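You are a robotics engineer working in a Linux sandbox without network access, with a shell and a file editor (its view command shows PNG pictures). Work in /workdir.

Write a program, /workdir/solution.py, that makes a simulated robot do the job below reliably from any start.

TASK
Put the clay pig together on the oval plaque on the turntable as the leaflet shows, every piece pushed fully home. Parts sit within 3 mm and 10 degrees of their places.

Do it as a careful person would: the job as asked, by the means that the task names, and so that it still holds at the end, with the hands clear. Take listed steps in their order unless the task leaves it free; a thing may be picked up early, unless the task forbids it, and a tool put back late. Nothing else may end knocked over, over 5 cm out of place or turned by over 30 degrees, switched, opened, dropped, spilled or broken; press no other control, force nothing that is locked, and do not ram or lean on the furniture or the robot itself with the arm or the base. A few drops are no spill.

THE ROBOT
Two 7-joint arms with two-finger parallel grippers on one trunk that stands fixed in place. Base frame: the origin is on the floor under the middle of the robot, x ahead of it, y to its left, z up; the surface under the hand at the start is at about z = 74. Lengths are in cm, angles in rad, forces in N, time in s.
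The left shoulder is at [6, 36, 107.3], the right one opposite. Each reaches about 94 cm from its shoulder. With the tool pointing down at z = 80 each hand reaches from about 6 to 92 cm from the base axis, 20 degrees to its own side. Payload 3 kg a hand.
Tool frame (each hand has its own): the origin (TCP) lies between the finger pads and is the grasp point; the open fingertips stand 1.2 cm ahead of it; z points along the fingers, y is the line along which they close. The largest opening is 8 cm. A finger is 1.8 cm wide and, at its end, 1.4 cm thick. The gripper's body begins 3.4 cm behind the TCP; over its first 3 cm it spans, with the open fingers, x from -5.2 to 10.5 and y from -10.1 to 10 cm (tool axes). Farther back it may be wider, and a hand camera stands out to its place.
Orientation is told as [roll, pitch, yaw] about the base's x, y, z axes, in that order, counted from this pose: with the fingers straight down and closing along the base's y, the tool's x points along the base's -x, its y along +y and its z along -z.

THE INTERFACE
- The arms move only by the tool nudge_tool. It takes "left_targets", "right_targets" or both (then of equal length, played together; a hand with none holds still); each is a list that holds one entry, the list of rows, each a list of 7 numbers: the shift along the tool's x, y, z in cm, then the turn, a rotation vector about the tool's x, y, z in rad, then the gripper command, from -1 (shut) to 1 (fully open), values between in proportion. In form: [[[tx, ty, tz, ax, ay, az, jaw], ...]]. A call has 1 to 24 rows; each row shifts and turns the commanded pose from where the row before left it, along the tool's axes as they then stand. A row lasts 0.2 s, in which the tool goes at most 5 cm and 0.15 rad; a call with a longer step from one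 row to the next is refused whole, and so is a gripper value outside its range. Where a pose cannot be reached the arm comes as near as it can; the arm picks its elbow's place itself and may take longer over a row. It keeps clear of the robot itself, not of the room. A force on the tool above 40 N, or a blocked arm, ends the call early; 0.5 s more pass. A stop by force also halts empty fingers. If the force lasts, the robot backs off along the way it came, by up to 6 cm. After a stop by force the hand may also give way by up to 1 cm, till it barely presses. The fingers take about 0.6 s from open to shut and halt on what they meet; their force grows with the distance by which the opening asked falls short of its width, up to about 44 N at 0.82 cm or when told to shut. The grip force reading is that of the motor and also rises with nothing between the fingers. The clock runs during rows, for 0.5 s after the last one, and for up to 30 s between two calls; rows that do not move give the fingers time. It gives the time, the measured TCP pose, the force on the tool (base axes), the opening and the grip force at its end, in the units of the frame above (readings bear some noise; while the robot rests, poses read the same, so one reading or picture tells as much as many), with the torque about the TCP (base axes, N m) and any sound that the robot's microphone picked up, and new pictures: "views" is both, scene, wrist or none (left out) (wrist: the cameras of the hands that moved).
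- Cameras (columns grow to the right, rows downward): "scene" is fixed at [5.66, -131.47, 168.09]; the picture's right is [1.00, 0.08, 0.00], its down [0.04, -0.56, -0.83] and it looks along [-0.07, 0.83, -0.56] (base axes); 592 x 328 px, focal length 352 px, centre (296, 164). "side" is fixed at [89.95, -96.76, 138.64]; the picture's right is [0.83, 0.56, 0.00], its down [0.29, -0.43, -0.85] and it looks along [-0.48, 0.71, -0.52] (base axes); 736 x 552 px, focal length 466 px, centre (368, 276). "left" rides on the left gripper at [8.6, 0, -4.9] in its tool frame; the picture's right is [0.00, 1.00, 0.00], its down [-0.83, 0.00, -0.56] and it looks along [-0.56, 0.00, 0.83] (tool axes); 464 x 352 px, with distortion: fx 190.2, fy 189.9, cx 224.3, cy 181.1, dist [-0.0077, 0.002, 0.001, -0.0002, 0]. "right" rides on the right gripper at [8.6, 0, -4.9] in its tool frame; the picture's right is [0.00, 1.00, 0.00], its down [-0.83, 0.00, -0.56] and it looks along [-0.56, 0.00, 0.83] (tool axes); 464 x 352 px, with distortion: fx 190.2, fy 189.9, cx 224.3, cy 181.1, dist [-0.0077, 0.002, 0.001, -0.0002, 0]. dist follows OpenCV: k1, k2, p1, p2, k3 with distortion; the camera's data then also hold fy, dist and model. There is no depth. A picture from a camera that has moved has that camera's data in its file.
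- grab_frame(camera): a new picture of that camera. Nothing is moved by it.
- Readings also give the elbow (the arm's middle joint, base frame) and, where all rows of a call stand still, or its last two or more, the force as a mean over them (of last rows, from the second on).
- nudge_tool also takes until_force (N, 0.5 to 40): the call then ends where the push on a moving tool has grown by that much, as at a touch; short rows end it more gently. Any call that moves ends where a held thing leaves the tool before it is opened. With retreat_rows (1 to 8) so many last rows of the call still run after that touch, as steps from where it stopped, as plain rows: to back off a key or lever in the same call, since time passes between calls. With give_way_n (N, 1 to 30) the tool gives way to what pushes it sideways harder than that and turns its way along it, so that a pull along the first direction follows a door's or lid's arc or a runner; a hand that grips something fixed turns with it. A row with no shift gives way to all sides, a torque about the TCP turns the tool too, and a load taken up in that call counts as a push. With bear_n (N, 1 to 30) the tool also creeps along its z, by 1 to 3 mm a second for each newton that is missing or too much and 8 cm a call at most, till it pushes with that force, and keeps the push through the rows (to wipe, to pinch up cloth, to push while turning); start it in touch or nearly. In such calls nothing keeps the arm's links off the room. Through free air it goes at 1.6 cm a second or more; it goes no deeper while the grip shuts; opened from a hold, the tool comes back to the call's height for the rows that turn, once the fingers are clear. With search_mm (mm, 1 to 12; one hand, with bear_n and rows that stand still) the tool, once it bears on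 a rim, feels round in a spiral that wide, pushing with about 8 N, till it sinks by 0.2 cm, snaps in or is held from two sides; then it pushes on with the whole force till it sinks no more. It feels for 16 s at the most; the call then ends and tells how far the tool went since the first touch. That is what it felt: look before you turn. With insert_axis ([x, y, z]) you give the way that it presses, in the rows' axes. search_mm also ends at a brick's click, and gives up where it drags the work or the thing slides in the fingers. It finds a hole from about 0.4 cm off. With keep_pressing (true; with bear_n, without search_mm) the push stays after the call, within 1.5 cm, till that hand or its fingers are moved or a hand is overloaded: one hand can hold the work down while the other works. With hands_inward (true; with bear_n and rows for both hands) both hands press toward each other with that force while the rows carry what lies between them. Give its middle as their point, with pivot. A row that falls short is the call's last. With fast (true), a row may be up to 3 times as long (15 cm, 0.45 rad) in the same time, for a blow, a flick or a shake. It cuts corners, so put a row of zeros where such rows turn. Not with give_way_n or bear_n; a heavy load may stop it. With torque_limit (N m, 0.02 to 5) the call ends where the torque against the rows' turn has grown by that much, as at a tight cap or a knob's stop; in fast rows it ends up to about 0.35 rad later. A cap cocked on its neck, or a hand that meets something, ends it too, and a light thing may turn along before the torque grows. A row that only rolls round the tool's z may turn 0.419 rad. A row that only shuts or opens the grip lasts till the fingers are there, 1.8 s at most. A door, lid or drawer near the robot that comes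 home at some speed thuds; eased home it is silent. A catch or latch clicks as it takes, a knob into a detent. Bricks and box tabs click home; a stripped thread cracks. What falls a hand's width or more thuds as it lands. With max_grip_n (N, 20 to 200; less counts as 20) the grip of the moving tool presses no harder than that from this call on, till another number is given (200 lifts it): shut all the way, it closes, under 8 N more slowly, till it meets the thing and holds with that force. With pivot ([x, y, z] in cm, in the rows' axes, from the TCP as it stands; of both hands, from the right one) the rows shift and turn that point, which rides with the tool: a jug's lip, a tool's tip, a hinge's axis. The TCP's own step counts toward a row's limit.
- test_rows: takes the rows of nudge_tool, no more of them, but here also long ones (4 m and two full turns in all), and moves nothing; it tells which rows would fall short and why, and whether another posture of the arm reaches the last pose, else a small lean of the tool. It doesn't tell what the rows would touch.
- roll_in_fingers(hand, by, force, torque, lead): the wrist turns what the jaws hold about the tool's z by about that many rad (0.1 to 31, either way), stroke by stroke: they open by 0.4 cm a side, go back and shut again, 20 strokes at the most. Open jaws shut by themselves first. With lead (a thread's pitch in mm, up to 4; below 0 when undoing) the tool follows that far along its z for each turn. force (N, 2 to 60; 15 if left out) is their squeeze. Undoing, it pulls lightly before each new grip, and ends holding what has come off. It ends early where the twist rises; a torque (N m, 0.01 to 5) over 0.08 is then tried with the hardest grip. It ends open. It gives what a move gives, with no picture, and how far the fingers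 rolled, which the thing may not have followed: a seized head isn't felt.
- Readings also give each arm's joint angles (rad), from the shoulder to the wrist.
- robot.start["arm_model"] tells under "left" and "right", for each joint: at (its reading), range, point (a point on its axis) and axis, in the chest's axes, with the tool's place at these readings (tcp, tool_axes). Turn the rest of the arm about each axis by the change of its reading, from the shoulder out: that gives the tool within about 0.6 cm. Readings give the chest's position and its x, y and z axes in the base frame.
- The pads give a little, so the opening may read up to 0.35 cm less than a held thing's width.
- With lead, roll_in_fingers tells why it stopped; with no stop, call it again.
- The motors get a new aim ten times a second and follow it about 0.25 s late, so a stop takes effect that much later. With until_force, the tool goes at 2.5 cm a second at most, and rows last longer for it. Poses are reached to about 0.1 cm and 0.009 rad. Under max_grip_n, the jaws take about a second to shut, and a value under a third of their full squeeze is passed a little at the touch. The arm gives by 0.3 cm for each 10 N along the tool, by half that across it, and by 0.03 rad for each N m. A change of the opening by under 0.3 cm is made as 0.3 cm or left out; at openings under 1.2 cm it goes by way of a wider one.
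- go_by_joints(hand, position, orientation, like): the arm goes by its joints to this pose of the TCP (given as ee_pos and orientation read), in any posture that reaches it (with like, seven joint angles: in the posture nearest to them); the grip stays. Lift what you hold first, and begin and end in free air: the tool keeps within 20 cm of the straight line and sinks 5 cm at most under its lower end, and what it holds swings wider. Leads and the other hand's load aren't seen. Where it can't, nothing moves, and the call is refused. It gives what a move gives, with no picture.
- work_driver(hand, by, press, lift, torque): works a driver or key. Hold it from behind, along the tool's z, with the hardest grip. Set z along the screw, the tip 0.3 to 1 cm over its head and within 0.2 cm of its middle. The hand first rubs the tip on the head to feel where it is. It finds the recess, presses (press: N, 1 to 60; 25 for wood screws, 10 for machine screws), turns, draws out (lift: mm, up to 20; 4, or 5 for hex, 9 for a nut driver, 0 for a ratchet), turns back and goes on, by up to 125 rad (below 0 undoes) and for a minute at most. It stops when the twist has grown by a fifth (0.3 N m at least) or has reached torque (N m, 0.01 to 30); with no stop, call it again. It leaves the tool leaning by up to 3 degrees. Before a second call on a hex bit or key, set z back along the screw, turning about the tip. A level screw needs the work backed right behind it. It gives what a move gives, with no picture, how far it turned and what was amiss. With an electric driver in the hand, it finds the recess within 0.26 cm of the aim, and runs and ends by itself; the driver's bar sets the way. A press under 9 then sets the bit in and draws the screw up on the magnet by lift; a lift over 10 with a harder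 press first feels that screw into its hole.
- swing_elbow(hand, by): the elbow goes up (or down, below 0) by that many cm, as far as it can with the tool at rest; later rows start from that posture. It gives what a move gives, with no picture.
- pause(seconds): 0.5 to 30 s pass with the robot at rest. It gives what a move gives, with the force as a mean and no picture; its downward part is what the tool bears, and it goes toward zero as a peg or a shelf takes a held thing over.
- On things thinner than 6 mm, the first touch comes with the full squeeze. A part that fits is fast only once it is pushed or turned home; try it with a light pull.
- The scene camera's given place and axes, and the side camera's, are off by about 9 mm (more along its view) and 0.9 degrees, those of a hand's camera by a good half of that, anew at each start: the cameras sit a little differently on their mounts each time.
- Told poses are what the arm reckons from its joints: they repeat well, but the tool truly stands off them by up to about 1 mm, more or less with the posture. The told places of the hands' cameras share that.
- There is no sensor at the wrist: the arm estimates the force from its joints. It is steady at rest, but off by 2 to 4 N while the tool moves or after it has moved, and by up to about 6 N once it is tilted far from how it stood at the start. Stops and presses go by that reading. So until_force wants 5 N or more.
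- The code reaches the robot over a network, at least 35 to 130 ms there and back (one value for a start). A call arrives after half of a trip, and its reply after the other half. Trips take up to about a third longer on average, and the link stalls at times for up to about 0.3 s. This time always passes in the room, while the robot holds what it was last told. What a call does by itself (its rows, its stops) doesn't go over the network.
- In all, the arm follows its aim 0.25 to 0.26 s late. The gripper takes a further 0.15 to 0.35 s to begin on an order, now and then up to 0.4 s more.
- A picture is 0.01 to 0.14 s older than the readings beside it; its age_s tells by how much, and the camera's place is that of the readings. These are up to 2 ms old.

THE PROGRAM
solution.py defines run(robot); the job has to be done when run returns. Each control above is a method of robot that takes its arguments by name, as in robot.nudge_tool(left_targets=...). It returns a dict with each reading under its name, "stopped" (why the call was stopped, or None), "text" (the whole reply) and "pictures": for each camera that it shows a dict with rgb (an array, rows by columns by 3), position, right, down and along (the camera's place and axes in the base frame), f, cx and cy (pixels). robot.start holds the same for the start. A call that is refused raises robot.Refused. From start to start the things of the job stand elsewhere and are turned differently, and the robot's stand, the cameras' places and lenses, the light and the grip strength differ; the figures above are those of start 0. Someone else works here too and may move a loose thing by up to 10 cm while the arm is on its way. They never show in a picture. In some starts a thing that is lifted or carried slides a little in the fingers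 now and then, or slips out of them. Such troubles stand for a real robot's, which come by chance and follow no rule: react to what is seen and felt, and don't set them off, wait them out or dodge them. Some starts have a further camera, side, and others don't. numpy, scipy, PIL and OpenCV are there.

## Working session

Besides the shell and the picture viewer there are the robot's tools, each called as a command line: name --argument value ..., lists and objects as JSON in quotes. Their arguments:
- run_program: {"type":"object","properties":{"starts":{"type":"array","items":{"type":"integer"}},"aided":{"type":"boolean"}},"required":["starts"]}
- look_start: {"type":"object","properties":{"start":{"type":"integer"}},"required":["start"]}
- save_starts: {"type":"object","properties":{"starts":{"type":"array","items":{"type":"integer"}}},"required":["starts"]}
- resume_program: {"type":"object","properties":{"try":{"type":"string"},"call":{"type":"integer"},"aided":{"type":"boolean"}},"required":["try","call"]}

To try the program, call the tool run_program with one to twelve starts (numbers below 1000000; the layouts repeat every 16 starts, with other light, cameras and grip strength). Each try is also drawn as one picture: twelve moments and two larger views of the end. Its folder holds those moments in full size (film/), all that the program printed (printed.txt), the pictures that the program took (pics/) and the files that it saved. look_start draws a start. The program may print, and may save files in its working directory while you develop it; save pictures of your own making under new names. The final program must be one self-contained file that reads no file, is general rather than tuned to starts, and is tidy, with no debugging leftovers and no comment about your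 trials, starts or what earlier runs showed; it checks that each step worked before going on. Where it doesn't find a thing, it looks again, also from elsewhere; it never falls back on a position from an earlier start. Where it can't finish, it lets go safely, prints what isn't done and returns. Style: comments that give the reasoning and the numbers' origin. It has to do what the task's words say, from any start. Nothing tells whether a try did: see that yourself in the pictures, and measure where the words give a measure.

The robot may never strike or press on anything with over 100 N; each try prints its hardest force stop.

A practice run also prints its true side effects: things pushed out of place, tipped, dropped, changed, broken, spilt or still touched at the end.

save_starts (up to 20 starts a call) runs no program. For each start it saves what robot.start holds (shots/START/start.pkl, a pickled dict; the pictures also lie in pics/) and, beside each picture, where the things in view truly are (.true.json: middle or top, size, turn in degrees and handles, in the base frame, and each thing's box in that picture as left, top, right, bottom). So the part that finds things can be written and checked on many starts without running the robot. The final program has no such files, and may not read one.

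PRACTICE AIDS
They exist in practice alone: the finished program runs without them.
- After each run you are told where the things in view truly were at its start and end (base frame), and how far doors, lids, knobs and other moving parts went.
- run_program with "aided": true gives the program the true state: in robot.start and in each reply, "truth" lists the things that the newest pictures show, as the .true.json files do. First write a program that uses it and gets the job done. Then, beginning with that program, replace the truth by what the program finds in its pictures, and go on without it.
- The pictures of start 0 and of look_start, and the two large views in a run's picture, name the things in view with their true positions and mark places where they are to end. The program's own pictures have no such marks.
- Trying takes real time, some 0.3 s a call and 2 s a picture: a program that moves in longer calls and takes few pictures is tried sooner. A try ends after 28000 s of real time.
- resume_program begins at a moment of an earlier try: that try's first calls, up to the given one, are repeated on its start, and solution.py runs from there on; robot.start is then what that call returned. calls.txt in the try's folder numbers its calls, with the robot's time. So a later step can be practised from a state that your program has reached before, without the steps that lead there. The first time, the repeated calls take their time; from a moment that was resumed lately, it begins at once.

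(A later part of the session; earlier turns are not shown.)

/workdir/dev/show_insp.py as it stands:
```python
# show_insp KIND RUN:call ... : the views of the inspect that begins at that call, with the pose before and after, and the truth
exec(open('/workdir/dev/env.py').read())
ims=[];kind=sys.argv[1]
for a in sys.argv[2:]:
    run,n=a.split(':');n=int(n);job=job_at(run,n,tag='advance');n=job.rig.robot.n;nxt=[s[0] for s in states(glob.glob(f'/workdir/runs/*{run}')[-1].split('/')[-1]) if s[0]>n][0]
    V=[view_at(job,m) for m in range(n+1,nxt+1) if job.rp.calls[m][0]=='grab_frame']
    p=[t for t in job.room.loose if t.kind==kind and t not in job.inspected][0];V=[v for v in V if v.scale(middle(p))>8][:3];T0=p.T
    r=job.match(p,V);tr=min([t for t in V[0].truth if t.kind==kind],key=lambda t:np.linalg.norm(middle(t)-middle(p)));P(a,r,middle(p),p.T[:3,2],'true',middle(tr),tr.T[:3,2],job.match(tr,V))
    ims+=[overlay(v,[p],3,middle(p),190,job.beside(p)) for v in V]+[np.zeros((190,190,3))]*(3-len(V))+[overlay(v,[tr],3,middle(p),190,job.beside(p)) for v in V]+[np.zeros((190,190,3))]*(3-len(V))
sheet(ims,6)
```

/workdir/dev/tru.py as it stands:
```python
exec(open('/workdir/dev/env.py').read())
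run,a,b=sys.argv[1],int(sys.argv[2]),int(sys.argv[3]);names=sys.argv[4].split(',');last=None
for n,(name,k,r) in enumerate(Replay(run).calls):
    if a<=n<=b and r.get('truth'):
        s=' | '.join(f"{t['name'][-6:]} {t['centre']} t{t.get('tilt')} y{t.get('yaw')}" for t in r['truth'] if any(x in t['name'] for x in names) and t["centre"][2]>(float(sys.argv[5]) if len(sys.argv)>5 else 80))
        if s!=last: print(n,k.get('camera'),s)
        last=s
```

```bash
cd /workdir; cat src/k_find.py src/j_eyes.py
```

```text
# ----------------------------------------------------------------------------------------------
# Telling the loose parts. The pictures carve out the space that is filled with something of a
# part's colour; shapes are tried on each lump, fitted to the edges and judged by their pixels; and
# the kit's list decides between them.
# ----------------------------------------------------------------------------------------------
VOXEL = 0.3


def part_likeness(rgb, ground):
    """How much pixels look like clay and like the red parts. Dust on the wood is half as grey. Plate and
    plaque are nearly as grey as the clay, the one 0.05 cooler and the other 0.05 warmer: ground tells their
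    warmth, where they lie behind."""
    _, warmth, redness = tones(rgb)
    red = step((redness - 0.14) / 0.05)
    return step((0.31 - warmth) / 0.07) * step((np.abs(warmth - ground) - 0.027) / 0.012) * (1 - red), red


def backdrop(room, view, pixels, known, raised):
    """For each pixel: how far the sight is free, or zero if a part would not stand out there; the colour
    of the thing behind; and its warmth if it is the plate's or plaque's top and raised parts are sought."""
    eye, rays = view.T[:3, 3], view.rays(pixels)
    far, behind = first_hits(view.screens + room.furniture() + [room.plaque] + room.built + list(known), eye, rays)
    far, ground = np.minimum(far, 200), np.full(len(rays), 9.0)
    plain = np.isin(behind, ("", "wood")) & room.meets_table(eye, rays)
    for colour, height in (("white", PLATE_Z), ("cream", PLATE_Z + PLAQUE_TOP)):
        top = (behind == colour) & (np.abs(eye[2] + far * rays[:, 2] - height) < 0.1)
        if raised and top.any():
            ground[top], plain[top] = np.median(tones(view.sample(pixels[top]))[1]), True
    return far * plain, behind, ground


def carve(room, views, low, high, known=()):
    """For each voxel of the box between the corners how surely it is clay and how surely red."""
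    axes = [np.arange(a, b, VOXEL) for a, b in zip(low, high)]
    points = grid(*axes).astype(np.float32)
    alive = np.flatnonzero(room.on_table(points) & (room.distance(points) > -0.3))
    sums = np.zeros((len(points), 4), np.float32)           # clay, red, weight, and pictures
    for view in views:
        sight, _, ground = backdrop(room, view, view.coarse_pixels(), known, low[2] > BLOCK_Z)
        maps = np.dstack([*part_likeness(view.rgb, view.spread_least(ground)), view.spread_least(sight)])
        pixels, far = view.project(points[alive]), np.linalg.norm(points[alive] - view.T[:3, 3], axis=1)
        clay, red, free = view.sample(pixels, maps.astype(np.float32)).T
        seen = view.holds(pixels) & (free > far)
        sums[alive] += np.c_[clay, red, np.ones(len(far)), far / 25] * (seen * 25 / far)[:, None]
        alive = alive[sums[alive, 2] - sums[alive, :2].sum(1) < 0.9 + 0.3 * sums[alive, 2]]
    share = np.zeros((len(points), 2), np.float32)
    share[alive] = sums[alive, :2] / np.maximum(sums[alive, 2:3], 0.8) * (sums[alive, 3:] > 1.5)
    return share.reshape(*map(len, axes), 2)


class Patch:
    """The pixels of a picture round a spot, with their votes for each colour against bare wood."""

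    def __init__(self, room, view, centre, radius, known=()):
        self.view, self.eye, scale = view, view.T[:3, 3], view.scale(centre)
        rim = view.project(centre + ball(0, radius))
        stride = max(1.0, scale / 11)
        columns, rows = (np.arange(a, b, stride) for a, b in zip(np.maximum(rim.min(0), 1),
                                                                 np.minimum(rim.max(0), view.size - 2)))
        self.weight = 0
        if min(len(rows), len(columns)) < 5 or place(inverse(view.T), centre)[2] < 3:
            return
        pixels = grid(rows, columns)[:, ::-1]
        rays, rgb = view.rays(pixels), view.sample(pixels)
        sight, behind, ground = backdrop(room, view, pixels, known, centre[2] > PLATE_Z)
        off = np.linalg.norm(np.cross(centre - self.eye, rays), axis=1)
        clear = (sight > np.linalg.norm(centre - self.eye) - 1) & (off < radius)
        light, warmth, redness = tones(rgb)
        clay, red = part_likeness(rgb, ground)
        table = clear & (behind == "") & (warmth > 0.45)
        bright = step((light - np.median(light[table] if table.any() else light) - 0.16) / 0.07)
        dowel = np.where(behind == "", bright * (1 - clay - red), looks_like("wood", light, warmth, redness))
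        size = int(scale / stride) | 1
        spot = cv2.morphologyEx(light.reshape(len(rows), -1).astype(np.float32), cv2.MORPH_BLACKHAT,
                                cv2.getStructuringElement(cv2.MORPH_ELLIPSE, (size, size))).ravel()
        dark = step((spot - 0.35) / 0.12)
        # Dowels and holes are small, but they tell which way a part points: they count double.
        votes = {"clay": 2 * clay - 1 - 0.5 * dark * clay, "red": 2 * red - 1, "white": clay - 0.3,
                 "wood": 2 * (dowel - 0.25) * (behind != "wood") - clay - red,
                 "dark": 3 * np.maximum(dark, 0.5 * (1 - clay - red)) - 1}
        area = (stride * np.linalg.norm(centre - self.eye) / view.focal[0]) ** 2 * (rays @ view.T[:3, 2]) ** 3
        self.rays, self.area = rays[clear], area[clear]
        self.votes = {colour: vote[clear] * self.area for colour, vote in votes.items()}
        self.share = self.area.sum() / (np.pi * radius ** 2)
        self.weight = min(scale, 14) ** 2 * (self.area[off[clear] < 1.0].sum() > 0.6)

    def judge(self, thing):
        """The votes that the thing gets, its area in sight and its whole area, in square cm."""
        colours = first_hits([thing], self.eye, self.rays)[1]
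        return np.array([sum(vote[colours == colour].sum() for colour, vote in self.votes.items()),
                         self.area[colours != ""].sum()])


def patches_at(room, views, centre, radius, known=(), most=5):
    near = sorted((view for view in views if view.holds(view.project(centre), -10)), key=lambda v: -v.scale(centre))
    patches = [patch for patch in (Patch(room, view, centre, radius, known) for view in near[:most + 2]) if patch.weight]
    return sorted(patches, key=lambda patch: -patch.weight * patch.share)[:most]


def verdict(thing, patches):
    """The votes for the thing as a mean over the patches, and as a share of all that it could get."""
    weights = np.array([patch.weight for patch in patches])
    votes, areas = np.array([patch.judge(thing) for patch in patches]).T
    whole = np.minimum(np.array([patch.share for patch in patches]) + 0.25, 1)
    return weights @ votes / (weights @ whole), weights @ votes / max(weights @ areas, 1e-6)


@functools.cache
def attitudes(kind):
    """Ways in which the kind may lie, as poses with its middle over the origin and its lowest point
    at z = 0; which of them are usual; and points inside it and in a shell round it."""
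    size, solids = KINDS[kind], [solid for solid in SHAPES[kind] if solid.colour != "dark"]
    tilts = sorted({0, 30, 60, 90, 120, 150, 180} | set(size.tilts))
    rolls = (0, 45, 90, 135) if size.width != size.depth else (0,)
    yaw, tilt, roll = np.array([(yaw, tilt, roll) for tilt in tilts for roll in rolls for yaw in range(0, 360, 15)
                                if 0 < tilt < 180 or (roll == 0 and yaw < (180 if len(rolls) > 1 else 1))]).T
    rot = about(2, yaw * DEG) @ about(size.long_axis, tilt * DEG) @ about(2, roll * DEG)
    at = -rot @ solids[0].middle
    at[:, 2] = -(rot[:, 2] @ np.concatenate([solid.points for solid in solids]).T).min(1)
    points = np.random.default_rng(0).uniform(-1, 1, (2500, 3)) * (solids[0].radius + 0.6) + solids[0].middle
    depth = solids[0].outside(points)
    probes = np.r_[points[depth < -0.1][:40], points[(depth > 0.15) & (depth < 0.6)][:40]]
    return pose(rot, at), np.isin(tilt, size.tilts) & (roll == 0), probes


def rests(kind):
    """One pose for each of the usual ways."""
    (poses, usual, _), axis = attitudes(kind), KINDS[kind].long_axis
    return poses[usual & (poses[:, axis, axis] > 0.999)]


def guesses(room, kind, filled, low, seed, most=3):
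    """The best few ways, with axes well apart, to lay the kind into the filled voxels at the seed."""
    poses, usual, probes = attitudes(kind)
    floors = np.unique([room.floor(seed, inset) for inset in (-1.2, 0, 1.2)])
    shifts = grid(*[np.arange(-2, 3) * VOXEL] * 2, floors) + [*seed[:2], 0]
    strides = np.array(filled.strides) // filled.itemsize
    offsets, bases = ((np.rint(p / VOXEL) @ strides).astype(np.int32) for p in (place(poses, probes), shifts - low))
    match = np.stack([filled.take(offsets + base, mode="clip") @ np.repeat([0.025, -0.01], 40) for base in bases], 1)
    score, out = match.max(1) + 0.1 * usual, []
    while len(out) < most and score.max() > max([0.3] + [best - 0.2 for best, _, _ in out]):
        i = score.argmax()
        out.append((score[i], thing_at(kind, shifted(poses[i], shifts[match[i].argmax()])), usual[i]))
        score[(angle_between(poses[:, :3, 2], poses[i, :3, 2]) < 50 * DEG) & (usual <= usual[i])] = 0
    return out


def lies_as_usual(thing):
    size, up = KINDS[thing.kind], thing.T[2, :3]
    return (min(abs(np.arccos(np.clip(up[2], -1, 1)) / DEG - np.array(size.tilts))) < 3
            and (size.width == size.depth or abs(up[size.long_axis]) < 0.05))


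def resting_belief(usual):
    return belief((0.5, 0.5, 0.004), (0.003, 0.003, 0.3)) if usual else belief((0.5, 0.5, 0.1), 0.2)


def turn_to_marks(thing, views, any_way):
    """Turns a rounded part about its axis, or any way, till its dark marks lie on dark spots."""
    marks = np.array([solid.middle for solid in thing.solids if solid.colour == "dark"])
    centre = thing.solids[0].middle
    turns = about(2, np.arange(0, 360, 6) * DEG)
    if any_way:
        turns = np.r_[turns, Rotation.random(12000, random_state=0).as_matrix()]
    poses = thing.T @ pose(turns, centre - turns @ centre)
    points, score = place(poses, marks), np.zeros(len(poses))
    for view in views:
        size = int(view.scale(middle(thing)) * 1.3) | 1
        spots = cv2.morphologyEx(tones(view.rgb)[0], cv2.MORPH_BLACKHAT, np.ones((size, size), np.uint8))
        spots = cv2.GaussianBlur(np.minimum(spots, 0.8), (0, 0), size / 7)
        facing = np.sum(unit(points - middle(thing)) * unit(view.T[:3, 3] - points), -1)
        score += ((view.sample(view.project(points), spots) - 0.15) * np.clip(2 * facing - 0.5, 0, 1)).sum(1)
    thing.T = poses[score.argmax()]


def nostrils(snout, view, others):
    """Fits two dark ovals, blurred as the picture blurs them, to the snout's face. Returns the turn about
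    its axis that they ask for, how unsure that is, and how dark the fainter one is; None without sight."""
    face = shifted(snout.T, SNOUT_TOP * snout.T[:3, 2])
    eye, rim = place(inverse(face), view.T[:3, 3]), lathe([(0, 0.85)], sides=8)
    facing, pixels = unit(eye)[2], view.project(rim, face)
    if (facing < 0.25 or not view.holds(pixels).all() or view.scale(face[:3, 3]) < 7
            or not unhidden(view.T, place(face, rim), view.screens + others).all()):
        return None
    points = grid(*[np.arange(-0.9, 0.91, 0.06)] * 2, [0])
    points = points[np.linalg.norm(points, axis=1) < 0.88]
    light = tones(view.sample(view.project(points, face)))[0]
    slope = np.diff(view.project([EX, 0 * EX, EY], face), axis=0)
    blur, ramps = 0.7 ** 2 * np.linalg.inv(slope @ slope.T * [[1, -1], [-1, 1]]), np.c_[points[:, :2], np.ones(len(points))]

    def misfit(guess):
        rot = about(2, guess[0])[:2, :2]
        shape = np.linalg.inv(rot @ np.diag([0.11, 0.16]) ** 2 @ rot.T + blur)
        ovals = [np.exp(-0.5 * np.sum(d @ shape * d, 1)) for d in
                 (points[:, :2] - guess[1:] - side * NOSTRIL_AT * rot[:, 0] for side in (1, -1))]
        terms = np.c_[np.transpose(ovals), ramps]
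        amounts = np.linalg.solve(terms.T @ terms, terms.T @ light)
        return light - terms @ amounts, -amounts[:2].max()

    starts = grid(np.arange(-90, 90, 20) * DEG, [-0.2, 0, 0.2], [-0.2, 0, 0.2])
    first = min(starts, key=lambda guess: (lambda rest, dark: rest.std() + (dark < 0))(*misfit(guess)))
    best = optimize.least_squares(lambda guess: misfit(guess)[0], first, max_nfev=15).x
    rest, dark = misfit(best)
    # A quarter of a pixel between the two nostrils, and what a degree of error in the axis does to a slanted view.
    doubt = np.hypot(0.25 / (2 * NOSTRIL_AT * view.scale(face[:3, 3])), DEG) / facing
    return wrap(2 * best[0]) / 2, doubt, dark * (rest.std() < 0.3 * dark)


def read_nostrils(snout, views, others):
    """Turns the snout to its nostrils. Tells whether they show; None if its face is in no picture."""
    readings = [reading for reading in (nostrils(snout, view, others) for view in views) if reading]
    votes = [np.exp(2j * roll) / doubt ** 2 for roll, doubt, dark in readings if dark > 0.3]    # they are 0.5 to 1.4 dark
    snout.T = snout.T @ pose(about(2, np.angle(sum(votes)) / 2))
    return bool(votes) if readings else None


def read_cleft(trotter, views, others):
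    """Turns the trotter to its cleft, a dark line under 1 mm wide up the middle of one end. Tells whether
    either end shows."""
    points, normals = tokens(trotter)
    x, z = grid(np.arange(-10, 11) * 0.05, np.linspace(0.75, 1.45, 8)).T
    y, votes = TROTTER_STRETCH * np.sqrt((1.225 - 0.4 * (z - 0.95) ** 2) ** 2 - x ** 2), []
    for view in views:
        plain = ((np.sum(unit(view.T[:3, 3] - points) * normals, 1) > 0.5) & (view.scale(points) > 7.5)
                 & view.holds(view.project(points), 8) & unhidden(view.T, points, view.screens + others))
        for end in np.array([-1, 1])[plain]:
            across = tones(view.sample(view.project(np.c_[x, end * y, z], trotter.T)))[0].reshape(21, -1).mean(1)
            dip = np.max(np.minimum(across[:-8], across[8:]) - across[4:-4])
            votes.append(-end * np.clip(dip - 0.17, -0.12, 0.25))      # it is 0.3 to 0.8 deep, shading under 0.1
    trotter.T = trotter.T @ pose(about(2, np.pi * (sum(votes) < 0)))
    return bool(votes)


def tokens(thing):
    """Where a trotter's cleft may be and a snout's nostrils are, and which way those spots face."""
    points, normals = ([(0, -1.65, 1.1), (0, 1.65, 1.1)], [-EY, EY]) if thing.kind == "trotter" else ([1.5 * EZ], [EZ])
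    return place(thing.T, points), np.array(normals) @ thing.T[:3, :3].T


def read_tokens(thing, views, others):
    """The outline does not tell how a trotter or a snout is turned, nor always which end of a snout is
    which. Turns them to their marks, and tells whether the pictures show these."""
    if thing.kind == "trotter":
        return read_cleft(thing, views, others)
    shown = read_nostrils(thing, views, others)
    if not shown:
        reverse = thing_at("snout", thing.T @ pose(about(0, np.pi), SNOUT_TOP * EZ))
        shown_there = read_nostrils(reverse, views, others)
        edges = [refit(thing_at("snout", T), views, others, belief(0.05, 0.03))[0] for T in (thing.T, reverse.T)]
        if shown_there or (shown is False and edges[1] > edges[0]):
            thing.T, shown = reverse.T, shown_there
    return bool(shown)


def silhouette(thing, view):
    return cv2.convexHull(view.project(thing.solids[0].points, thing.T).astype(np.float32))


def explained(spots, thing, views):
    """Which of the spots lie before, in or behind the thing in most of the pictures."""
    count = np.zeros(len(spots))
    for view in views:
        mask, ring = np.zeros(view.size[::-1], np.uint8), silhouette(thing, view).round().astype(np.int32)
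        cv2.polylines(cv2.fillConvexPoly(mask, ring, 1), [ring], True, 1, int(0.7 * view.scale(middle(thing))) + 1)
        count += view.sample(view.project(spots), mask)
    return count > 0.55 * len(views)


@dataclass
class Candidate:
    thing: Thing
    score: float
    views: list

    def overlap(self, second):
        """The share of its pixels that the second one claims as well."""
        rings = [(silhouette(self.thing, view), silhouette(second.thing, view)) for view in self.views]
        return np.mean([cv2.intersectConvexConvex(a, b)[0] / max(cv2.contourArea(a), 1) for a, b in rings])


def try_shapes(room, rough, patches):
    """Fits the rough guesses at one spot, and returns the best candidate of each kind."""
    views, best, others = [patch.view for patch in patches], {}, [room.turntable, room.block, room.plaque] + room.built
    for _, thing, usual in sorted(rough, key=lambda guess: -guess[0] * guess[1].solids[0].radius):
        if np.pi * thing.solids[0].radius ** 2 < 0.5 * max([0] + [found.score for found in best.values()]):
            continue
        fit([thing], views, others, [resting_belief(usual)], (4, 2))
        if thing.kind in ("body", "head", "snout") or (thing.kind in ("trotter", "apple") and not usual):
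            turn_to_marks(thing, views, not usual and thing.kind != "snout")
            fit([thing], views, others, [resting_belief(usual)], (2.5, 1.5))
        score, quality = verdict(thing, patches)
        score *= 1 if usual else 0.95
        if quality > 0.3 and (thing.kind not in best or score > best[thing.kind].score):
            best[thing.kind] = Candidate(thing, score, views)
    return list(best.values())


def recognise(room, views, wanted, low, high, known=()):
    """Finds parts of the wanted kinds (a list, with repeats) in the box between the corners."""
    share, found = carve(room, views, low, high, known), []
    for channel, colour in enumerate(("clay", "red")):
        kinds = [kind for kind in dict.fromkeys(wanted) if SHAPES[kind][0].colour == colour]
        filled = step((share[..., channel] - 0.62) / 0.15)
        smooth = ndimage.gaussian_filter(filled, 0.45 / VOXEL)
        spots = low + VOXEL * np.argwhere(smooth > 0.25)
        heights = (smooth + 0.3 * ndimage.distance_transform_edt(smooth > 0.5, VOXEL))[smooth > 0.25]
        heights *= spots[:, 2] < room.floor(spots, -1) + 3.1        # no part has its middle higher
        while kinds and np.any(heights > 0.25):
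            seed = spots[heights.argmax()]
            heights[np.linalg.norm(spots - seed, axis=1) < 1.0] = 0
            rough = [guess for kind in kinds for guess in guesses(room, kind, filled, low, seed)]
            large = any(KINDS[thing.kind].width > 4 for _, thing, _ in rough)
            patches = patches_at(room, views, seed, 4.6 if large else 3.6, known) if rough else []
            tried = try_shapes(room, rough, patches) if patches else []
            if tried:
                best = max(tried, key=lambda candidate: candidate.score)
                heights[explained(spots, best.thing, best.views)] = 0
                found += tried
    if not found:
        return []
    rows = [[candidate.thing.kind == kind for candidate in found] for kind in KINDS]
    rows += [[candidate is a or candidate is b for candidate in found] for a, b in itertools.combinations(found, 2)
             if SHAPES[a.thing.kind][0].colour == SHAPES[b.thing.kind][0].colour
             and np.linalg.norm(middle(a.thing) - middle(b.thing)) < 10 and max(a.overlap(b), b.overlap(a)) > 0.4]
    limits = [wanted.count(kind) for kind in KINDS] + [1] * (len(rows) - len(KINDS))
    chosen = optimize.milp([-candidate.score for candidate in found], integrality=1, bounds=optimize.Bounds(0, 1),
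                           constraints=optimize.LinearConstraint(np.array(rows, float), ub=limits)).x
    return [candidate.thing for candidate, taken in zip(found, chosen) if taken > 0.5]
# ----------------------------------------------------------------------------------------------
# Choosing where to look from
# ----------------------------------------------------------------------------------------------
FINGER_ROW = 0.3            # the fingers reach up to this slope under the picture's middle
LOW_PITCHES = (-62, -45, -28, -10, 8)     # of the tool, for views from 4 to 74 degrees over the level
MOUNT_BELIEF = belief(0.35, 0.006)      # the cameras sit some 5 mm and half a degree off


class Eyes:
    """The two hand cameras. Their poses are reckoned from the tools' readings, so that an error in
    those is the same in what is seen and in where the hand then goes."""

    def __init__(self, rig):
        self.rig, self.mounts, self.balances, self.first = rig, {}, {}, []
        for hand in HANDS:
            picture = rig.read["pictures"].get(hand) or rig.robot.grab_frame(camera=hand)["pictures"][hand]
            axes = np.array([picture["right"], picture["down"], picture["along"]], float).T
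            told = pose(Rotation.from_matrix(axes).as_matrix(), picture["position"])
            self.mounts[hand] = inverse(rig.tool(hand)) @ told
            self.balances[hand] = white_balance(View(picture, hand, told))
            self.first.append(self.view(hand, picture))

    def view(self, hand, picture):
        rig = self.rig
        view = View(picture, hand, rig.tool(hand) @ self.mounts[hand], self.balances[hand])
        view.tool = rig.tool(hand)
        view.screens = gripper_at(view.tool, rig.gap(hand), "palm") + gripper_at(rig.tool(other(hand)), rig.gap(other(hand)))
        return view

    def take(self, hand):
        return self.view(hand, self.rig.robot.grab_frame(camera=hand)["pictures"][hand])

    def calibrate(self, views, things, beliefs, others, reaches):
        fit(things, views, others, beliefs, reaches, MOUNT_BELIEF)
        self.mounts.update({view.hand: inverse(view.tool) @ view.T for view in views})

    def sharpness(self, cameras, points, normals=None):
        """For cameras and points [camera, point]: what a picture tells of the point's place, as a
        3 x 3 matrix in (pixels / cm) squared; zero where the point is out of the picture. A point
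        with a normal lies on a face, and only shows from that side."""
        lens = self.first[0]
        seen = place(inverse(cameras), points)
        slope = seen[..., :2] / np.maximum(seen[..., 2:], 0.1)
        inside = lens.holds(slope * lens.focal + lens.centre, 14) & (slope[..., 1] < FINGER_ROW)
        rays = points - cameras[:, None, :3, 3]
        weight, rays = inside * lens.focal[0] ** 2 / np.sum(rays ** 2, -1), unit(rays)
        if normals is None:
            # Parts on the table hide each other in a flat view, so only views over 40 degrees count fully.
            weight *= np.where(points[:, 2] < PLATE_Z, np.clip((-rays[..., 2] - 0.5) / 0.2, 0, 1), 1)
        else:
            weight *= np.clip((-np.sum(rays * normals, -1) - 0.6) / 0.2, 0, 1)
        return weight[..., None, None] * (np.eye(3) - rays[..., None] * rays[..., None, :])

    def study(self, hand, points, views, distances, enough, but=(), normals=None, foci=None, most=8, floor=0,
              pitches=(-28, -10, 8, 24), busy=()):
        """Adds pictures to views, taken from about that far, till the points have been seen well
        and from different sides: till the log of the determinant of their sharpness is enough.
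        The things in but do not hide them; the other arm will take the postures in busy."""
        rig, mount, second = self.rig, self.mounts[hand], other(hand)
        screens = [thing for thing in rig.room.furniture() + rig.room.things() if thing not in but]
        foci = points.mean(0, keepdims=True) if foci is None else foci
        yaw, pitch, side, distance = grid(np.arange(0, 360, 30), pitches, [0, -27, 27][:3 if len(foci) < 3 else 1], distances).T
        rot = about(2, yaw * DEG) @ about(1, pitch * DEG) @ TOOL_DOWN
        # The focus lies 24 degrees off the fingers' direction: in the middle of the free picture.
        sight = about(1, -24 * DEG) @ about(0, side * DEG) @ EZ * distance[:, None] + mount[:3, 3]
        tools = pose(rot, foci[:, None] - (rot @ sight[..., None])[..., 0]).reshape(-1, 4, 4)
        tools = tools[place(tools, gripper_skin(WIDEST)[::7])[..., 2].min(1) > floor]
        offers, postures = self.sharpness(tools @ mount, points, normals), {}
        known = np.tile(np.eye(3), (len(points), 1, 1))
        for view in views:
            known += self.sharpness(view.T[None], points, normals)[0] * unhidden(view.T, points, screens)[:, None, None]
        if len(busy):
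            # The other hand's camera sees what that hand works on, so this one should look across its sight.
            worker = rig.arms[second].tool(busy[-1])
            rays = unit(points - (worker @ self.mounts[second])[:3, 3])
            known += 1000 * (np.eye(3) - rays[..., None] * rays[..., None, :])
            screens += gripper_at(worker, rig.gap(second))

        def worth(information):
            return np.minimum(np.linalg.slogdet(information)[1], enough).mean(-1)

        def posture(T):
            q = rig.postures(hand, T) if rig.room.clearance(T[None], rig.gap(hand))[0] > 1.5 else []
            for theirs in busy:
                q = q[rig.apart(hand, q, rig.gap(hand), theirs, rig.gap(second) + LET_GO) > 1.5] if len(q) else q
            return q[0] if len(q) and rig.arms[hand].awkwardness(q[0]) < 3 else None

        while most:
            here = rig.tool(hand)
            trouble = np.linalg.norm(tools[:, :3, 3] - here[:3, 3], axis=1) / 150 + turn_between(tools, here) / 6
            trouble = 1 + trouble * (0.25 if len(busy) else 1)
            gains = worth(known + offers) - worth(known)
            while True:             # only the most promising poses are checked for free sight and reach
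                i = np.argmax(gains / trouble)
                if gains[i] < (0.06 if len(foci) > 1 else 0.3):
                    return
                if i in postures:
                    break
                offers[i] *= unhidden(tools[i] @ mount, points, screens)[:, None, None]
                postures[i] = posture(tools[i]) if offers[i].any() else None
                gains[i] = (postures[i] is not None) * (worth(known + offers[i]) - worth(known))
                offers[i] *= postures[i] is not None
            with contextlib.suppress(NoWay):
                rig.go(hand, tools[i], postures[i])
                views.append(self.take(hand))
                known, most = known + offers[i], most - 1
            offers[i] = 0
```

```bash
cd /workdir; export OPENBLAS_NUM_THREADS=1; python3 dev/tru.py 025_start68 395 620 tail 70 | cut -c1-160; ./lg 025_start68 468 478 -v | head -40; python3 dev/show_insp.py tail 025_start68:399 025_start68:432 025_start68:468
```

```text
395 None y tail [84.7, -31.8, 75.6] t90 y114.0
425 None y tail [84.7, -31.7, 75.7] t90 y114.0
426 None y tail [84.7, -31.7, 81.2] t90 y114.0
428 None y tail [72.6, -26.9, 82.4] t90 y174.0
429 right y tail [72.6, -26.8, 82.4] t90 y174.0
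430 None y tail [72.6, -26.9, 77.4] t90 y174.0
460 None y tail [72.5, -26.9, 77.4] t90 y174.0
461 None y tail [72.5, -26.9, 83.0] t90 y174.0
463 None y tail [73.0, -27.2, 82.8] t90 y114.0
464 None y tail [73.3, -27.5, 82.5] t90 y54.0
465 right y tail [73.4, -27.5, 82.5] t90 y54.0
466 None y tail [73.3, -27.6, 77.4] t90 y54.0
#468 798.3 r nudge 4r [0 0 -5.07] j2.1 -> [73.22, -27.46, 83.19] F[-0.4, 0.5, 0.3] M[-0.17, -0.09, 0.02] g2.11/0.2
== step 7 tail call 468 t 798
-- inspect ['tail']
#469 799.4 r go_by -> [74.78, -27.39, 84.88] F[-1.8, -1.0, -0.1] M[-0.12, -0.33, 0.07] g2.11/0.1
#471 800.5 r go_by -> [72.37, -33.29, 83.61] F[0.2, -0.1, 1.8] M[-0.02, 0.07, 0.05] g2.11/0.0
refit tail 0.50 115 v2 0.1s
#473 802.4 r go_by -> [80.12, -25.62, 83.63] F[-0.8, -1.5, 1.0] M[0.01, -0.07, 0.18] g2.11/0.0
refit tail 0.50 174 v3 0.7s
refit tail 0.54 166 v3 0.7s
refit tail 0.17 166 v3 0.7s
refit tail 0.52 166 v3 0.7s
refit tail 0.54 177 v3 0.6s
refit tail 0.59 167 v3 0.6s
refit tail 0.18 163 v3 0.6s
refit tail 0.60 167 v3 0.6s
refit tail 0.51 177 v3 0.5s
refit tail 0.56 166 v3 0.6s
refit tail 0.18 160 v3 0.5s
refit tail 0.55 167 v3 0.6s
refit tail 0.55 166 v3 0.2s
confirm tail [72.89 -27.28 77.37] [-0.81 0.59 -0] [err tail [-8.5 6.4 -0.3] 180d]
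plan_move 2.3s right tail c13.2 w1.4 op3.0 pick el67/az-36/cam-36 c0.8 seat el62/az89/cam-169 c1.6
#475 814.1 r nudge 1r [0 0 0] j3.0 -> [80.12, -25.58, 83.6] F[-0.88, -1.29, 0.9] M[-0.01, -0.17, 0.17] g2.99/0.1
#476 817.0 r go_by -> [77.22, -27.16, 83.95] F[-0.7, -0.7, 0.6] M[0.04, 0.05, 0.04] g2.99/0.1
#477 819.9 r go_by -> [72.39, -26.86, 83.9] F[0.1, -0.6, 0.6] M[-0.01, 0.06, 0.26] g2.99/0.0
refit tail 0.42 43 v1 0.1s
Step 8: the tail is not where it was seen
== step 7 tail call 478 t 820
-- search [array([72.71, -27.03, 77.37]), 11]

025_start68:399 (np.float64(0.035721581733130336), np.float64(215.0)) [ 82.5  -27.2   75.57] [-0.58 -0.81 -0.  ] true [ 85.2  -31.58  75.6 ] [0.91 0.41 0.  ] (np.float64(0.25862733578370445), np.float64(209.0))
025_start68:432 (np.float64(0.5121154865541439), np.float64(162.0)) [ 72.57 -27.27  77.34] [-0.09 -1.   -0.  ] true [ 72.66 -26.36  77.4 ] [0.1  0.99 0.  ] (np.float64(0.2810216154510357), np.float64(107.0))
025_start68:468 (np.float64(0.4937378084281674), np.float64(175.0)) [ 72.87 -27.28  77.35] [ 0.81 -0.59  0.  ] true [ 73.74 -27.92  77.4 ] [ 0.81 -0.59  0.  ] (np.float64(0.2579555253656495), np.float64(100.0))
```

View /workdir/v/a.png

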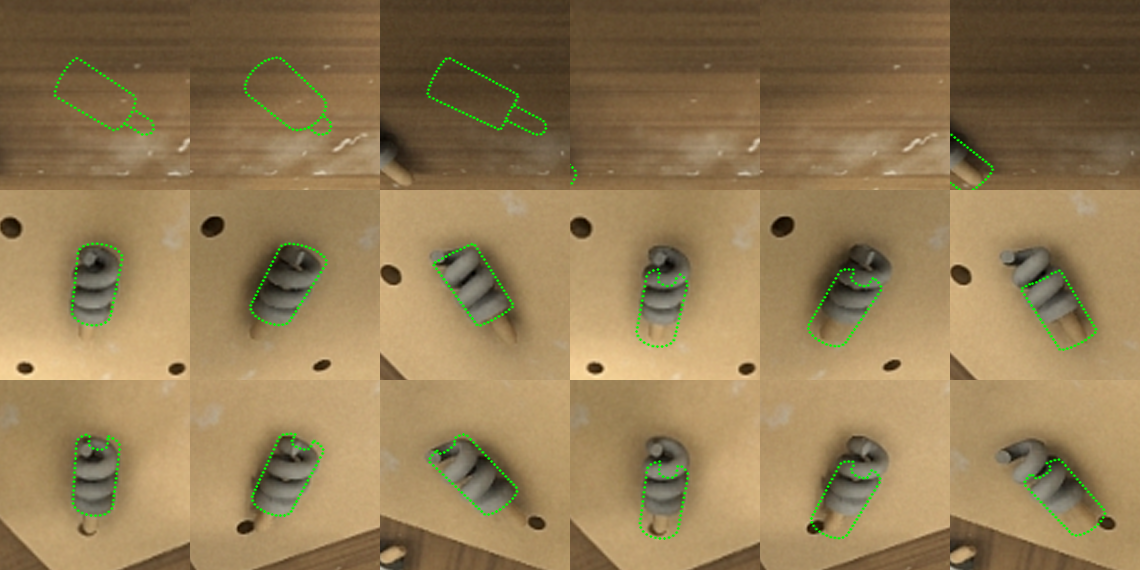

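```bash
cd /workdir; cat src/f_room.py; cat dev/y_base.py | head -70
```

```text
# ----------------------------------------------------------------------------------------------
# What the arms have to keep clear of
# ----------------------------------------------------------------------------------------------
TABLE_Z, BOARD_Z, BLOCK_Z, PLATE_Z = 74.0, 74.9, 76.7, 80.9
BOARD_HALF = np.array([16.0, 45.0])         # the ware board, with the turntable in its middle
PLATE_RADIUS, PLATE_THICKNESS, FOOT_RADIUS = 14.0, 1.2, 9.0
BLOCK_HALF = 8.5
BLOCK_HOLES = [(x, y) for x in (-6, 6) for y in (-6, 0, 6)] + [(0, 0)]
WALL_Y = 61.0                               # from the turntable's middle
LEAFLET_SIZE, LEAFLET_SLOPE = (42.0, 29.7), 60 * DEG    # an A3 sheet
TABLE_FRONT, TABLE_BACK, TABLE_END = -20.5, 36.0, -55.0     # the part of it that is in reach

# The origins lie in the middles of the plate's and the block's tops and of the leaflet's lower edge.
# Solids of the colour "vague" only hide things: the turntable's foot and the leaflet's stand.
SHAPES["turntable"] = [Solid(lathe([(-PLATE_THICKNESS, PLATE_RADIUS), (0, PLATE_RADIUS)], sides=72), "white"),
                       Solid(lathe([(BOARD_Z - PLATE_Z, FOOT_RADIUS), (-PLATE_THICKNESS, FOOT_RADIUS)]), "vague")]
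SHAPES["block"] = ([Solid(box((-BLOCK_HALF, -BLOCK_HALF, BOARD_Z - BLOCK_Z), (BLOCK_HALF, BLOCK_HALF, 0)), "wood")]
                   + [mark(pose(at=(x, y, 0)), HOLE_RADIUS) for x, y in BLOCK_HOLES])
SHAPES["leaflet"] = [Solid(box((0, y, low), (0.1, y + LEAFLET_SIZE[0] / 3, high)), "paper")
                     for y in LEAFLET_SIZE[0] * (np.arange(3) / 3 - 0.5)
                     for low, high in ((0, 10), (10, LEAFLET_SIZE[1]))]
SHAPES["leaflet"].append(Solid([(x, y * LEAFLET_SIZE[0], z) for y in (-0.5, 0.5)
                                for x, z in ((0.2, 0), (0.2, LEAFLET_SIZE[1]), (19, 11))], "vague"))

# Boxes (low and high corner) in the tool's frame; those of the palm have 3 mm to spare. A finger's
# y counts from its pad, and it thickens from 1.4 cm at the tip to 2.6 cm at the root.
FINGER = np.array([[(-0.9, 0, 0.2), (0.9, 1.6, 1.2)], [(-0.95, 0, -1.4), (0.95, 2.1, 0.2)],
                   [(-1.1, 0, -3.4), (1.1, 2.7, -1.4)]], np.float32)
PALM = np.array([[(-2.4, -10.6, -5.5), (2.4, 10.6, -3.15)], [(-3.0, -10.6, -8), (3.0, 10.6, -5.5)],
                 [(-3.5, -10.6, -12.6), (3.5, 10.6, -8)], [(-5.5, -2.2, -9.8), (-2, 2.2, -4.2)],
                 [(6.9, -2.2, -8.9), (11.5, 2.2, -4.7)], [(3, -1.2, -10.6), (7.5, 1.2, -6.8)]], np.float32)
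# Balls (x, y, z, radius) round the right arm, in the four frames of Arm.links. The left is its mirror image.
ARM_BALLS = [np.array(balls, float) for balls in (
    [(0, 5.5, 0, 6.3), (0, -5.5, 0, 6.3), (-6, 0, 5, 6.5), (-8.25, 0, 11, 6.2), (-8.25, 0, 17, 6)],
    [(0, 5, -17, 5), (0, 8, -11, 4), (0, 9, -6, 4), (0, 8.2, 0, 5.5), (0, 2, 0, 5.6)],
    [(-8.8, 0, -3.5, 5.2), (-8.8, 0, 2, 5.2), (-4, 0, 0, 5.8)],
    [(0, 0, -14, 4.6), (0, -6, -13, 3.0), (0, 6, -13, 3.0)])]
BALL_RADII = np.concatenate(ARM_BALLS)[:, 3] + 1.0
SHOULDER_RADIUS = 13.0                      # of the columns that carry the arms, at their widest
MAST_X, MAST_RADIUS = -17.0, 5.0            # the post between them
SHAPES["finger"] = [Solid(box(low - 0.1, high + 0.1), "vague") for low, high in FINGER]
SHAPES["gripper"] = [Solid(box(low, high), "vague") for low, high in PALM]
SHAPES["palm"] = SHAPES["gripper"][:1]      # all that its own camera can see of it


def gripper_at(tool, gap, body="gripper"):
    return [thing_at(body, tool)] + [thing_at("finger", tool @ pose(about(2, a)) @ pose(at=gap / 2 * EY))
                                     for a in (0, np.pi)]


def box_skin(boxes, spacing):
    points = []
    for low, high in boxes:
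        axes = [np.linspace(a, b, int((b - a) / spacing) + 2) for a, b in zip(low, high)]
        grid = np.stack(np.meshgrid(*axes), -1).reshape(-1, 3)
        points.append(grid[np.any(np.isclose(grid, low) | np.isclose(grid, high), 1)])
    return np.concatenate(points).astype(np.float32)


FINGER_SKIN, PALM_SKIN = box_skin(FINGER, 1.0), box_skin(PALM, 2.2)


def gripper_skin(gap):
    finger = FINGER_SKIN + np.float32([0, gap / 2, 0])
    return np.r_[finger, finger * np.float32([1, -1, 1]), PALM_SKIN]


def outside_box(x, y, z, low, high):
    """How far points lie outside a box, along the axis on which they are farthest out."""
    return np.maximum(np.maximum(np.maximum(low[0] - x, x - high[0]), np.maximum(low[1] - y, y - high[1])),
                      np.maximum(low[2] - z, z - high[2]))


def outside_gripper(points, gap, fingers=True):
    """The same for the whole gripper, of points in the tool's frame."""
    x, y, z = points[..., 0], np.abs(points[..., 1]), points[..., 2]
    boxes = list(PALM) + list(FINGER + np.float32([0, gap / 2, 0])) * fingers
    return np.minimum.reduce([outside_box(x, y, z, *corners) for corners in boxes])


def arm_balls(arm, q):
    return np.concatenate([place(frame, balls[:, :3] * (1, arm.sign[0], 1))
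                           for frame, balls in zip(arm.links(q), ARM_BALLS)], -2)


def skin(thing):
    """Points on the thing, in its own frame."""
    return np.concatenate([solid.skin for solid in thing.solids if solid.colour != "dark"])


def clearance_to(thing, tools, gap, fingers=True, enough=2.0):
    """For each tool pose how far the gripper stays from the thing, up to enough."""
    points, out = skin(thing), np.full(len(tools), enough)
    centre = (points.min(0) + points.max(0)) / 2
    local = (inverse(tools) @ thing.T).astype(np.float32)
    rough = outside_gripper(place(local, centre), gap, fingers) - np.linalg.norm(points - centre, axis=1).max()
    near = np.flatnonzero(rough < enough)
    for some in np.array_split(near, len(near) * len(points) // 100000 + 1) if len(near) else ():
        out[some] = np.minimum(outside_gripper(place(local[some], points), gap, fingers).min(1), enough)
    return out


class Room:
    """The furniture and the kit."""

    def __init__(self, turntable, block, leaflet, plaque):
        self.turntable, self.block, self.leaflet, self.plaque = turntable, block, leaflet, plaque
        self.centre = turntable.T[:2, 3].copy()     # of the board: where the turntable stood at first
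        self.built, self.loose = [], []

    def slide_turntable(self, by):
        carry([self.turntable, self.plaque] + self.built, shifted(self.turntable.T, by))

    def way_back(self):
        """From where the turntable is to where it stood at first."""
        return np.r_[self.centre - self.turntable.T[:2, 3], 0]

    def beyond_plate(self, points):
        """How far the points lie outside the plate's rim, seen from above."""
        x, y = np.float32(self.turntable.T[:2, 3])
        return np.hypot(points[..., 0] - x, points[..., 1] - y) - PLATE_RADIUS

    def furniture(self):
        return [self.turntable, self.block, self.leaflet]

    def things(self):
        return [self.plaque] + self.built + self.loose

    def floor(self, points, inset=0.0):
        """The height of the top that lies under the points, of which each counts that much smaller."""
        raised = points[..., 2] > PLATE_Z - 0.6
        on_plaque = np.linalg.norm(place(inverse(self.plaque.T), points)[..., :2] / (PLAQUE_RADII - inset), axis=-1) < 1
        on_block = np.abs(place(inverse(self.block.T), points)[..., :2]).max(-1) < BLOCK_HALF - inset
        on_board = np.all(np.abs(points[..., :2] - self.centre) < BOARD_HALF - inset, -1)
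        return np.select([raised & on_plaque, raised & (self.beyond_plate(points) < -inset), on_block, on_board],
                         [PLATE_Z + PLAQUE_TOP, PLATE_Z, BLOCK_Z, BOARD_Z], TABLE_Z)

    def inside_table(self, points):
        """How far the points lie within the table's outline, seen from above."""
        x, y = np.moveaxis(points[..., :2] - self.centre, -1, 0)
        return np.minimum.reduce([x - TABLE_FRONT, TABLE_BACK - x, y - TABLE_END, WALL_Y - y])

    def on_table(self, points):
        return self.inside_table(points) > 0

    def meets_table(self, eye, rays):
        return self.on_table(eye + rays * (TABLE_Z - eye[2]) / np.minimum(rays[:, 2:], -1e-3))

    def distance(self, points):
        """How far the points are from the furniture."""
        x, y, z = np.moveaxis(points, -1, 0)
        beyond = self.beyond_plate(points)
        half = LEAFLET_SIZE[0] / 2 + 0.5        # the leaflet and its stand, with 0.5 cm to spare
        boxes = [(np.eye(4), np.r_[self.centre - BOARD_HALF, 0], np.r_[self.centre + BOARD_HALF, BOARD_Z]),
                 (self.block.T, (-BLOCK_HALF, -BLOCK_HALF, -9), (BLOCK_HALF, BLOCK_HALF, 0)),
                 (self.leaflet.T, (-0.5, -half, -1), (25, half, LEAFLET_SIZE[1] + 0.5))]
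        return np.minimum.reduce(
            [z - TABLE_Z, np.float32(self.centre[1] + WALL_Y) - y,
             np.maximum(beyond - 0.2, np.abs(z - PLATE_Z + PLATE_THICKNESS / 2) - PLATE_THICKNESS / 2),
             np.maximum(beyond + PLATE_RADIUS - FOOT_RADIUS, z - PLATE_Z)]
            + [outside_box(*np.moveaxis(place(inverse(T).astype(np.float32), points), -1, 0),
                           np.float32(low), np.float32(high)) for T, low, high in boxes])

    def clearance(self, tools, gap, but=(), floor=-np.inf):
        """For each tool pose how far the gripper stays from everything; poses that fall under floor
        are not looked at further."""
        points, out = gripper_skin(gap), np.zeros(len(tools))
        for i in range(0, len(tools), 200):
            out[i:i + 200] = self.distance(place(tools[i:i + 200].astype(np.float32), points)).min(1)
        for thing in self.things():
            alive = out > floor
            if thing not in but and alive.any():
                out[alive] = np.minimum(out[alive], clearance_to(thing, tools[alive], gap))
        return out

    def ball_clearance(self, centres, radii):
        """The same for sets of balls, of which the last axis but one runs through a set."""
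        out = self.distance(centres)
        bounds = [place(thing.T, solid.points) for thing in self.things() for solid in thing.solids
                  if solid.colour != "dark"]
        if bounds:
            low, high = np.array([(p.min(0), p.max(0)) for p in bounds]).swapaxes(0, 1)
            beyond = np.maximum(np.maximum(low - centres[..., None, :], centres[..., None, :] - high), 0)
            out = np.minimum(out, np.linalg.norm(beyond, axis=-1).min(-1))
        return (out - radii).min(-1)




import sys,pickle,time,json
class Tee:
    def __init__(s): s.f=open('log.txt','w',buffering=1)
    def write(s,t): s.f.write(t)
    def flush(s): pass
np.set_printoptions(precision=2,suppress=True,linewidth=170)
def dirn(az,el): return np.array([np.cos(el*DEG)*np.cos(az*DEG),np.cos(el*DEG)*np.sin(az*DEG),np.sin(el*DEG)])
NAMES={'clay apple':'apple','clay arm':'arm','clay collar':'collar','clay ear':'ear','clay pig body':'body','clay pig head':'head','clay snout':'snout','clay trotter':'trotter','curly clay tail':'tail','pointed clay hat':'hat','oval clay plaque':'plaque'}
def true_thing(t):
    k=NAMES[t['name']];R=about(2,t['yaw']*DEG)@about(0,t['tilt']*DEG)
    zc=t['size'][2]/2-(1.2 if k in('arm','ear','snout','tail','hat') else 0)
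    return thing_at(k,pose(R,np.array(t['centre'])-R[:,2]*zc))
LEAF=[(19.2,12,0),(21.2,1,-4),(23.3,.2,-7.6),(22.4,-6.3,-3.6),(24,2,-1.2),(19.2,3.1,-1.4),(22,7.7,-.9),(23.9,-.3,10.3),(23.2,-2.8,6.5),(23.4,-3.5,0),(22.3,3,-8),(20.7,7.2,-1.5),(23.2,9.3,-3),(23.9,3.2,-13),(23.7,-7.9,.4),(19.6,11.7,-3.2)]
def true_room(s):
    sys.path.insert(0,'/workdir');from tool_truth import truth
    L=truth(s%16);P=[t for t in L if 'plaque' in t['name']][0]
    c=np.array(P['centre'][:2]);lx,ly,la=LEAF[s%16]
    room=Room(thing_at('turntable',pose(at=np.r_[c,PLATE_Z])),thing_at('block',pose(at=np.r_[c+[-1,-28],BLOCK_Z])),thing_at('leaflet',pose(about(2,la*DEG)@about(1,30*DEG),np.r_[c+[lx,ly],74.5])),true_thing(P))
    room.loose=[true_thing(t) for t in L if t['name'] in NAMES and t is not P]
    if s%16==7: room.loose.append(true_thing(dict(name='curly clay tail',yaw=-34,tilt=90,size=[1.3,1.3,3.4],centre=[49.2,-24.1,75.6])))
    return room
class Wrap:
    "logs calls"
    def __init__(s,r):
        s.r=r;s.Refused=r.Refused;s.n=0;s.npic=0;s.truth=r.start.get('truth') or [];s.tape=None if type(r).__name__ in('Fake','Replay') else open('tape.pkl','wb')
        s.keep('start',{},r.start)
        s.start=dict(r.start)
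        if 'arm_model' not in s.start:
            S=pickle.load(open('/workdir/shots/0/start.pkl','rb'));s.start['arm_model']=S['arm_model'];s.start['chest position']=S['chest position']
    def keep(s,name,k,r):
        if s.tape: pickle.dump((name,k,{**r,'pictures':{c:{**p,'rgb':None} for c,p in r.get('pictures',{}).items()}}),s.tape);s.tape.flush()
    def __getattr__(s,name):
        def f(**k):
            try: r=getattr(s.r,name)(**k)
            except s.Refused as e: print('Refused',name,{a:np.round(b,2).tolist() if isinstance(b,list) else b for a,b in k.items()},e);raise
            s.n+=1;s.keep(name,k,r);s.truth=r.get('truth') or s.truth
            h=k.get('hand') or k.get('camera') or ('left' if 'left_targets' in k else 'right')
            if name in('nudge_tool','go_by_joints','pause'):
                rows=np.array(k[h+'_targets'][0]) if name=='nudge_tool' else None
                d='' if rows is None else f"{len(rows)}r {rows[:,:3].sum(0)} j{rows[-1,6]*4+4:.1f} "+str({a:(np.round(b,2).tolist() if a=='insert_axis' else b) for a,b in k.items() if 'targets' not in a} or '')
                extra=[l for l in r['text'].split('\n') if l and not l.startswith(('t:','left','right','chest','stops so','truth'))]
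                print(f"#{s.n} {r['t']:6.1f} {h[0]} {name[:5]} {d} -> {r[h+'_ee_pos']} F{r.get(h+'_mean force',r[h+'_force'])} M{r[h+'_moment']} g{r[h+'_finger_gap']}/{r[h+'_gripper_force']}",' | '.join(extra)[:330])
            return r
        return f
```

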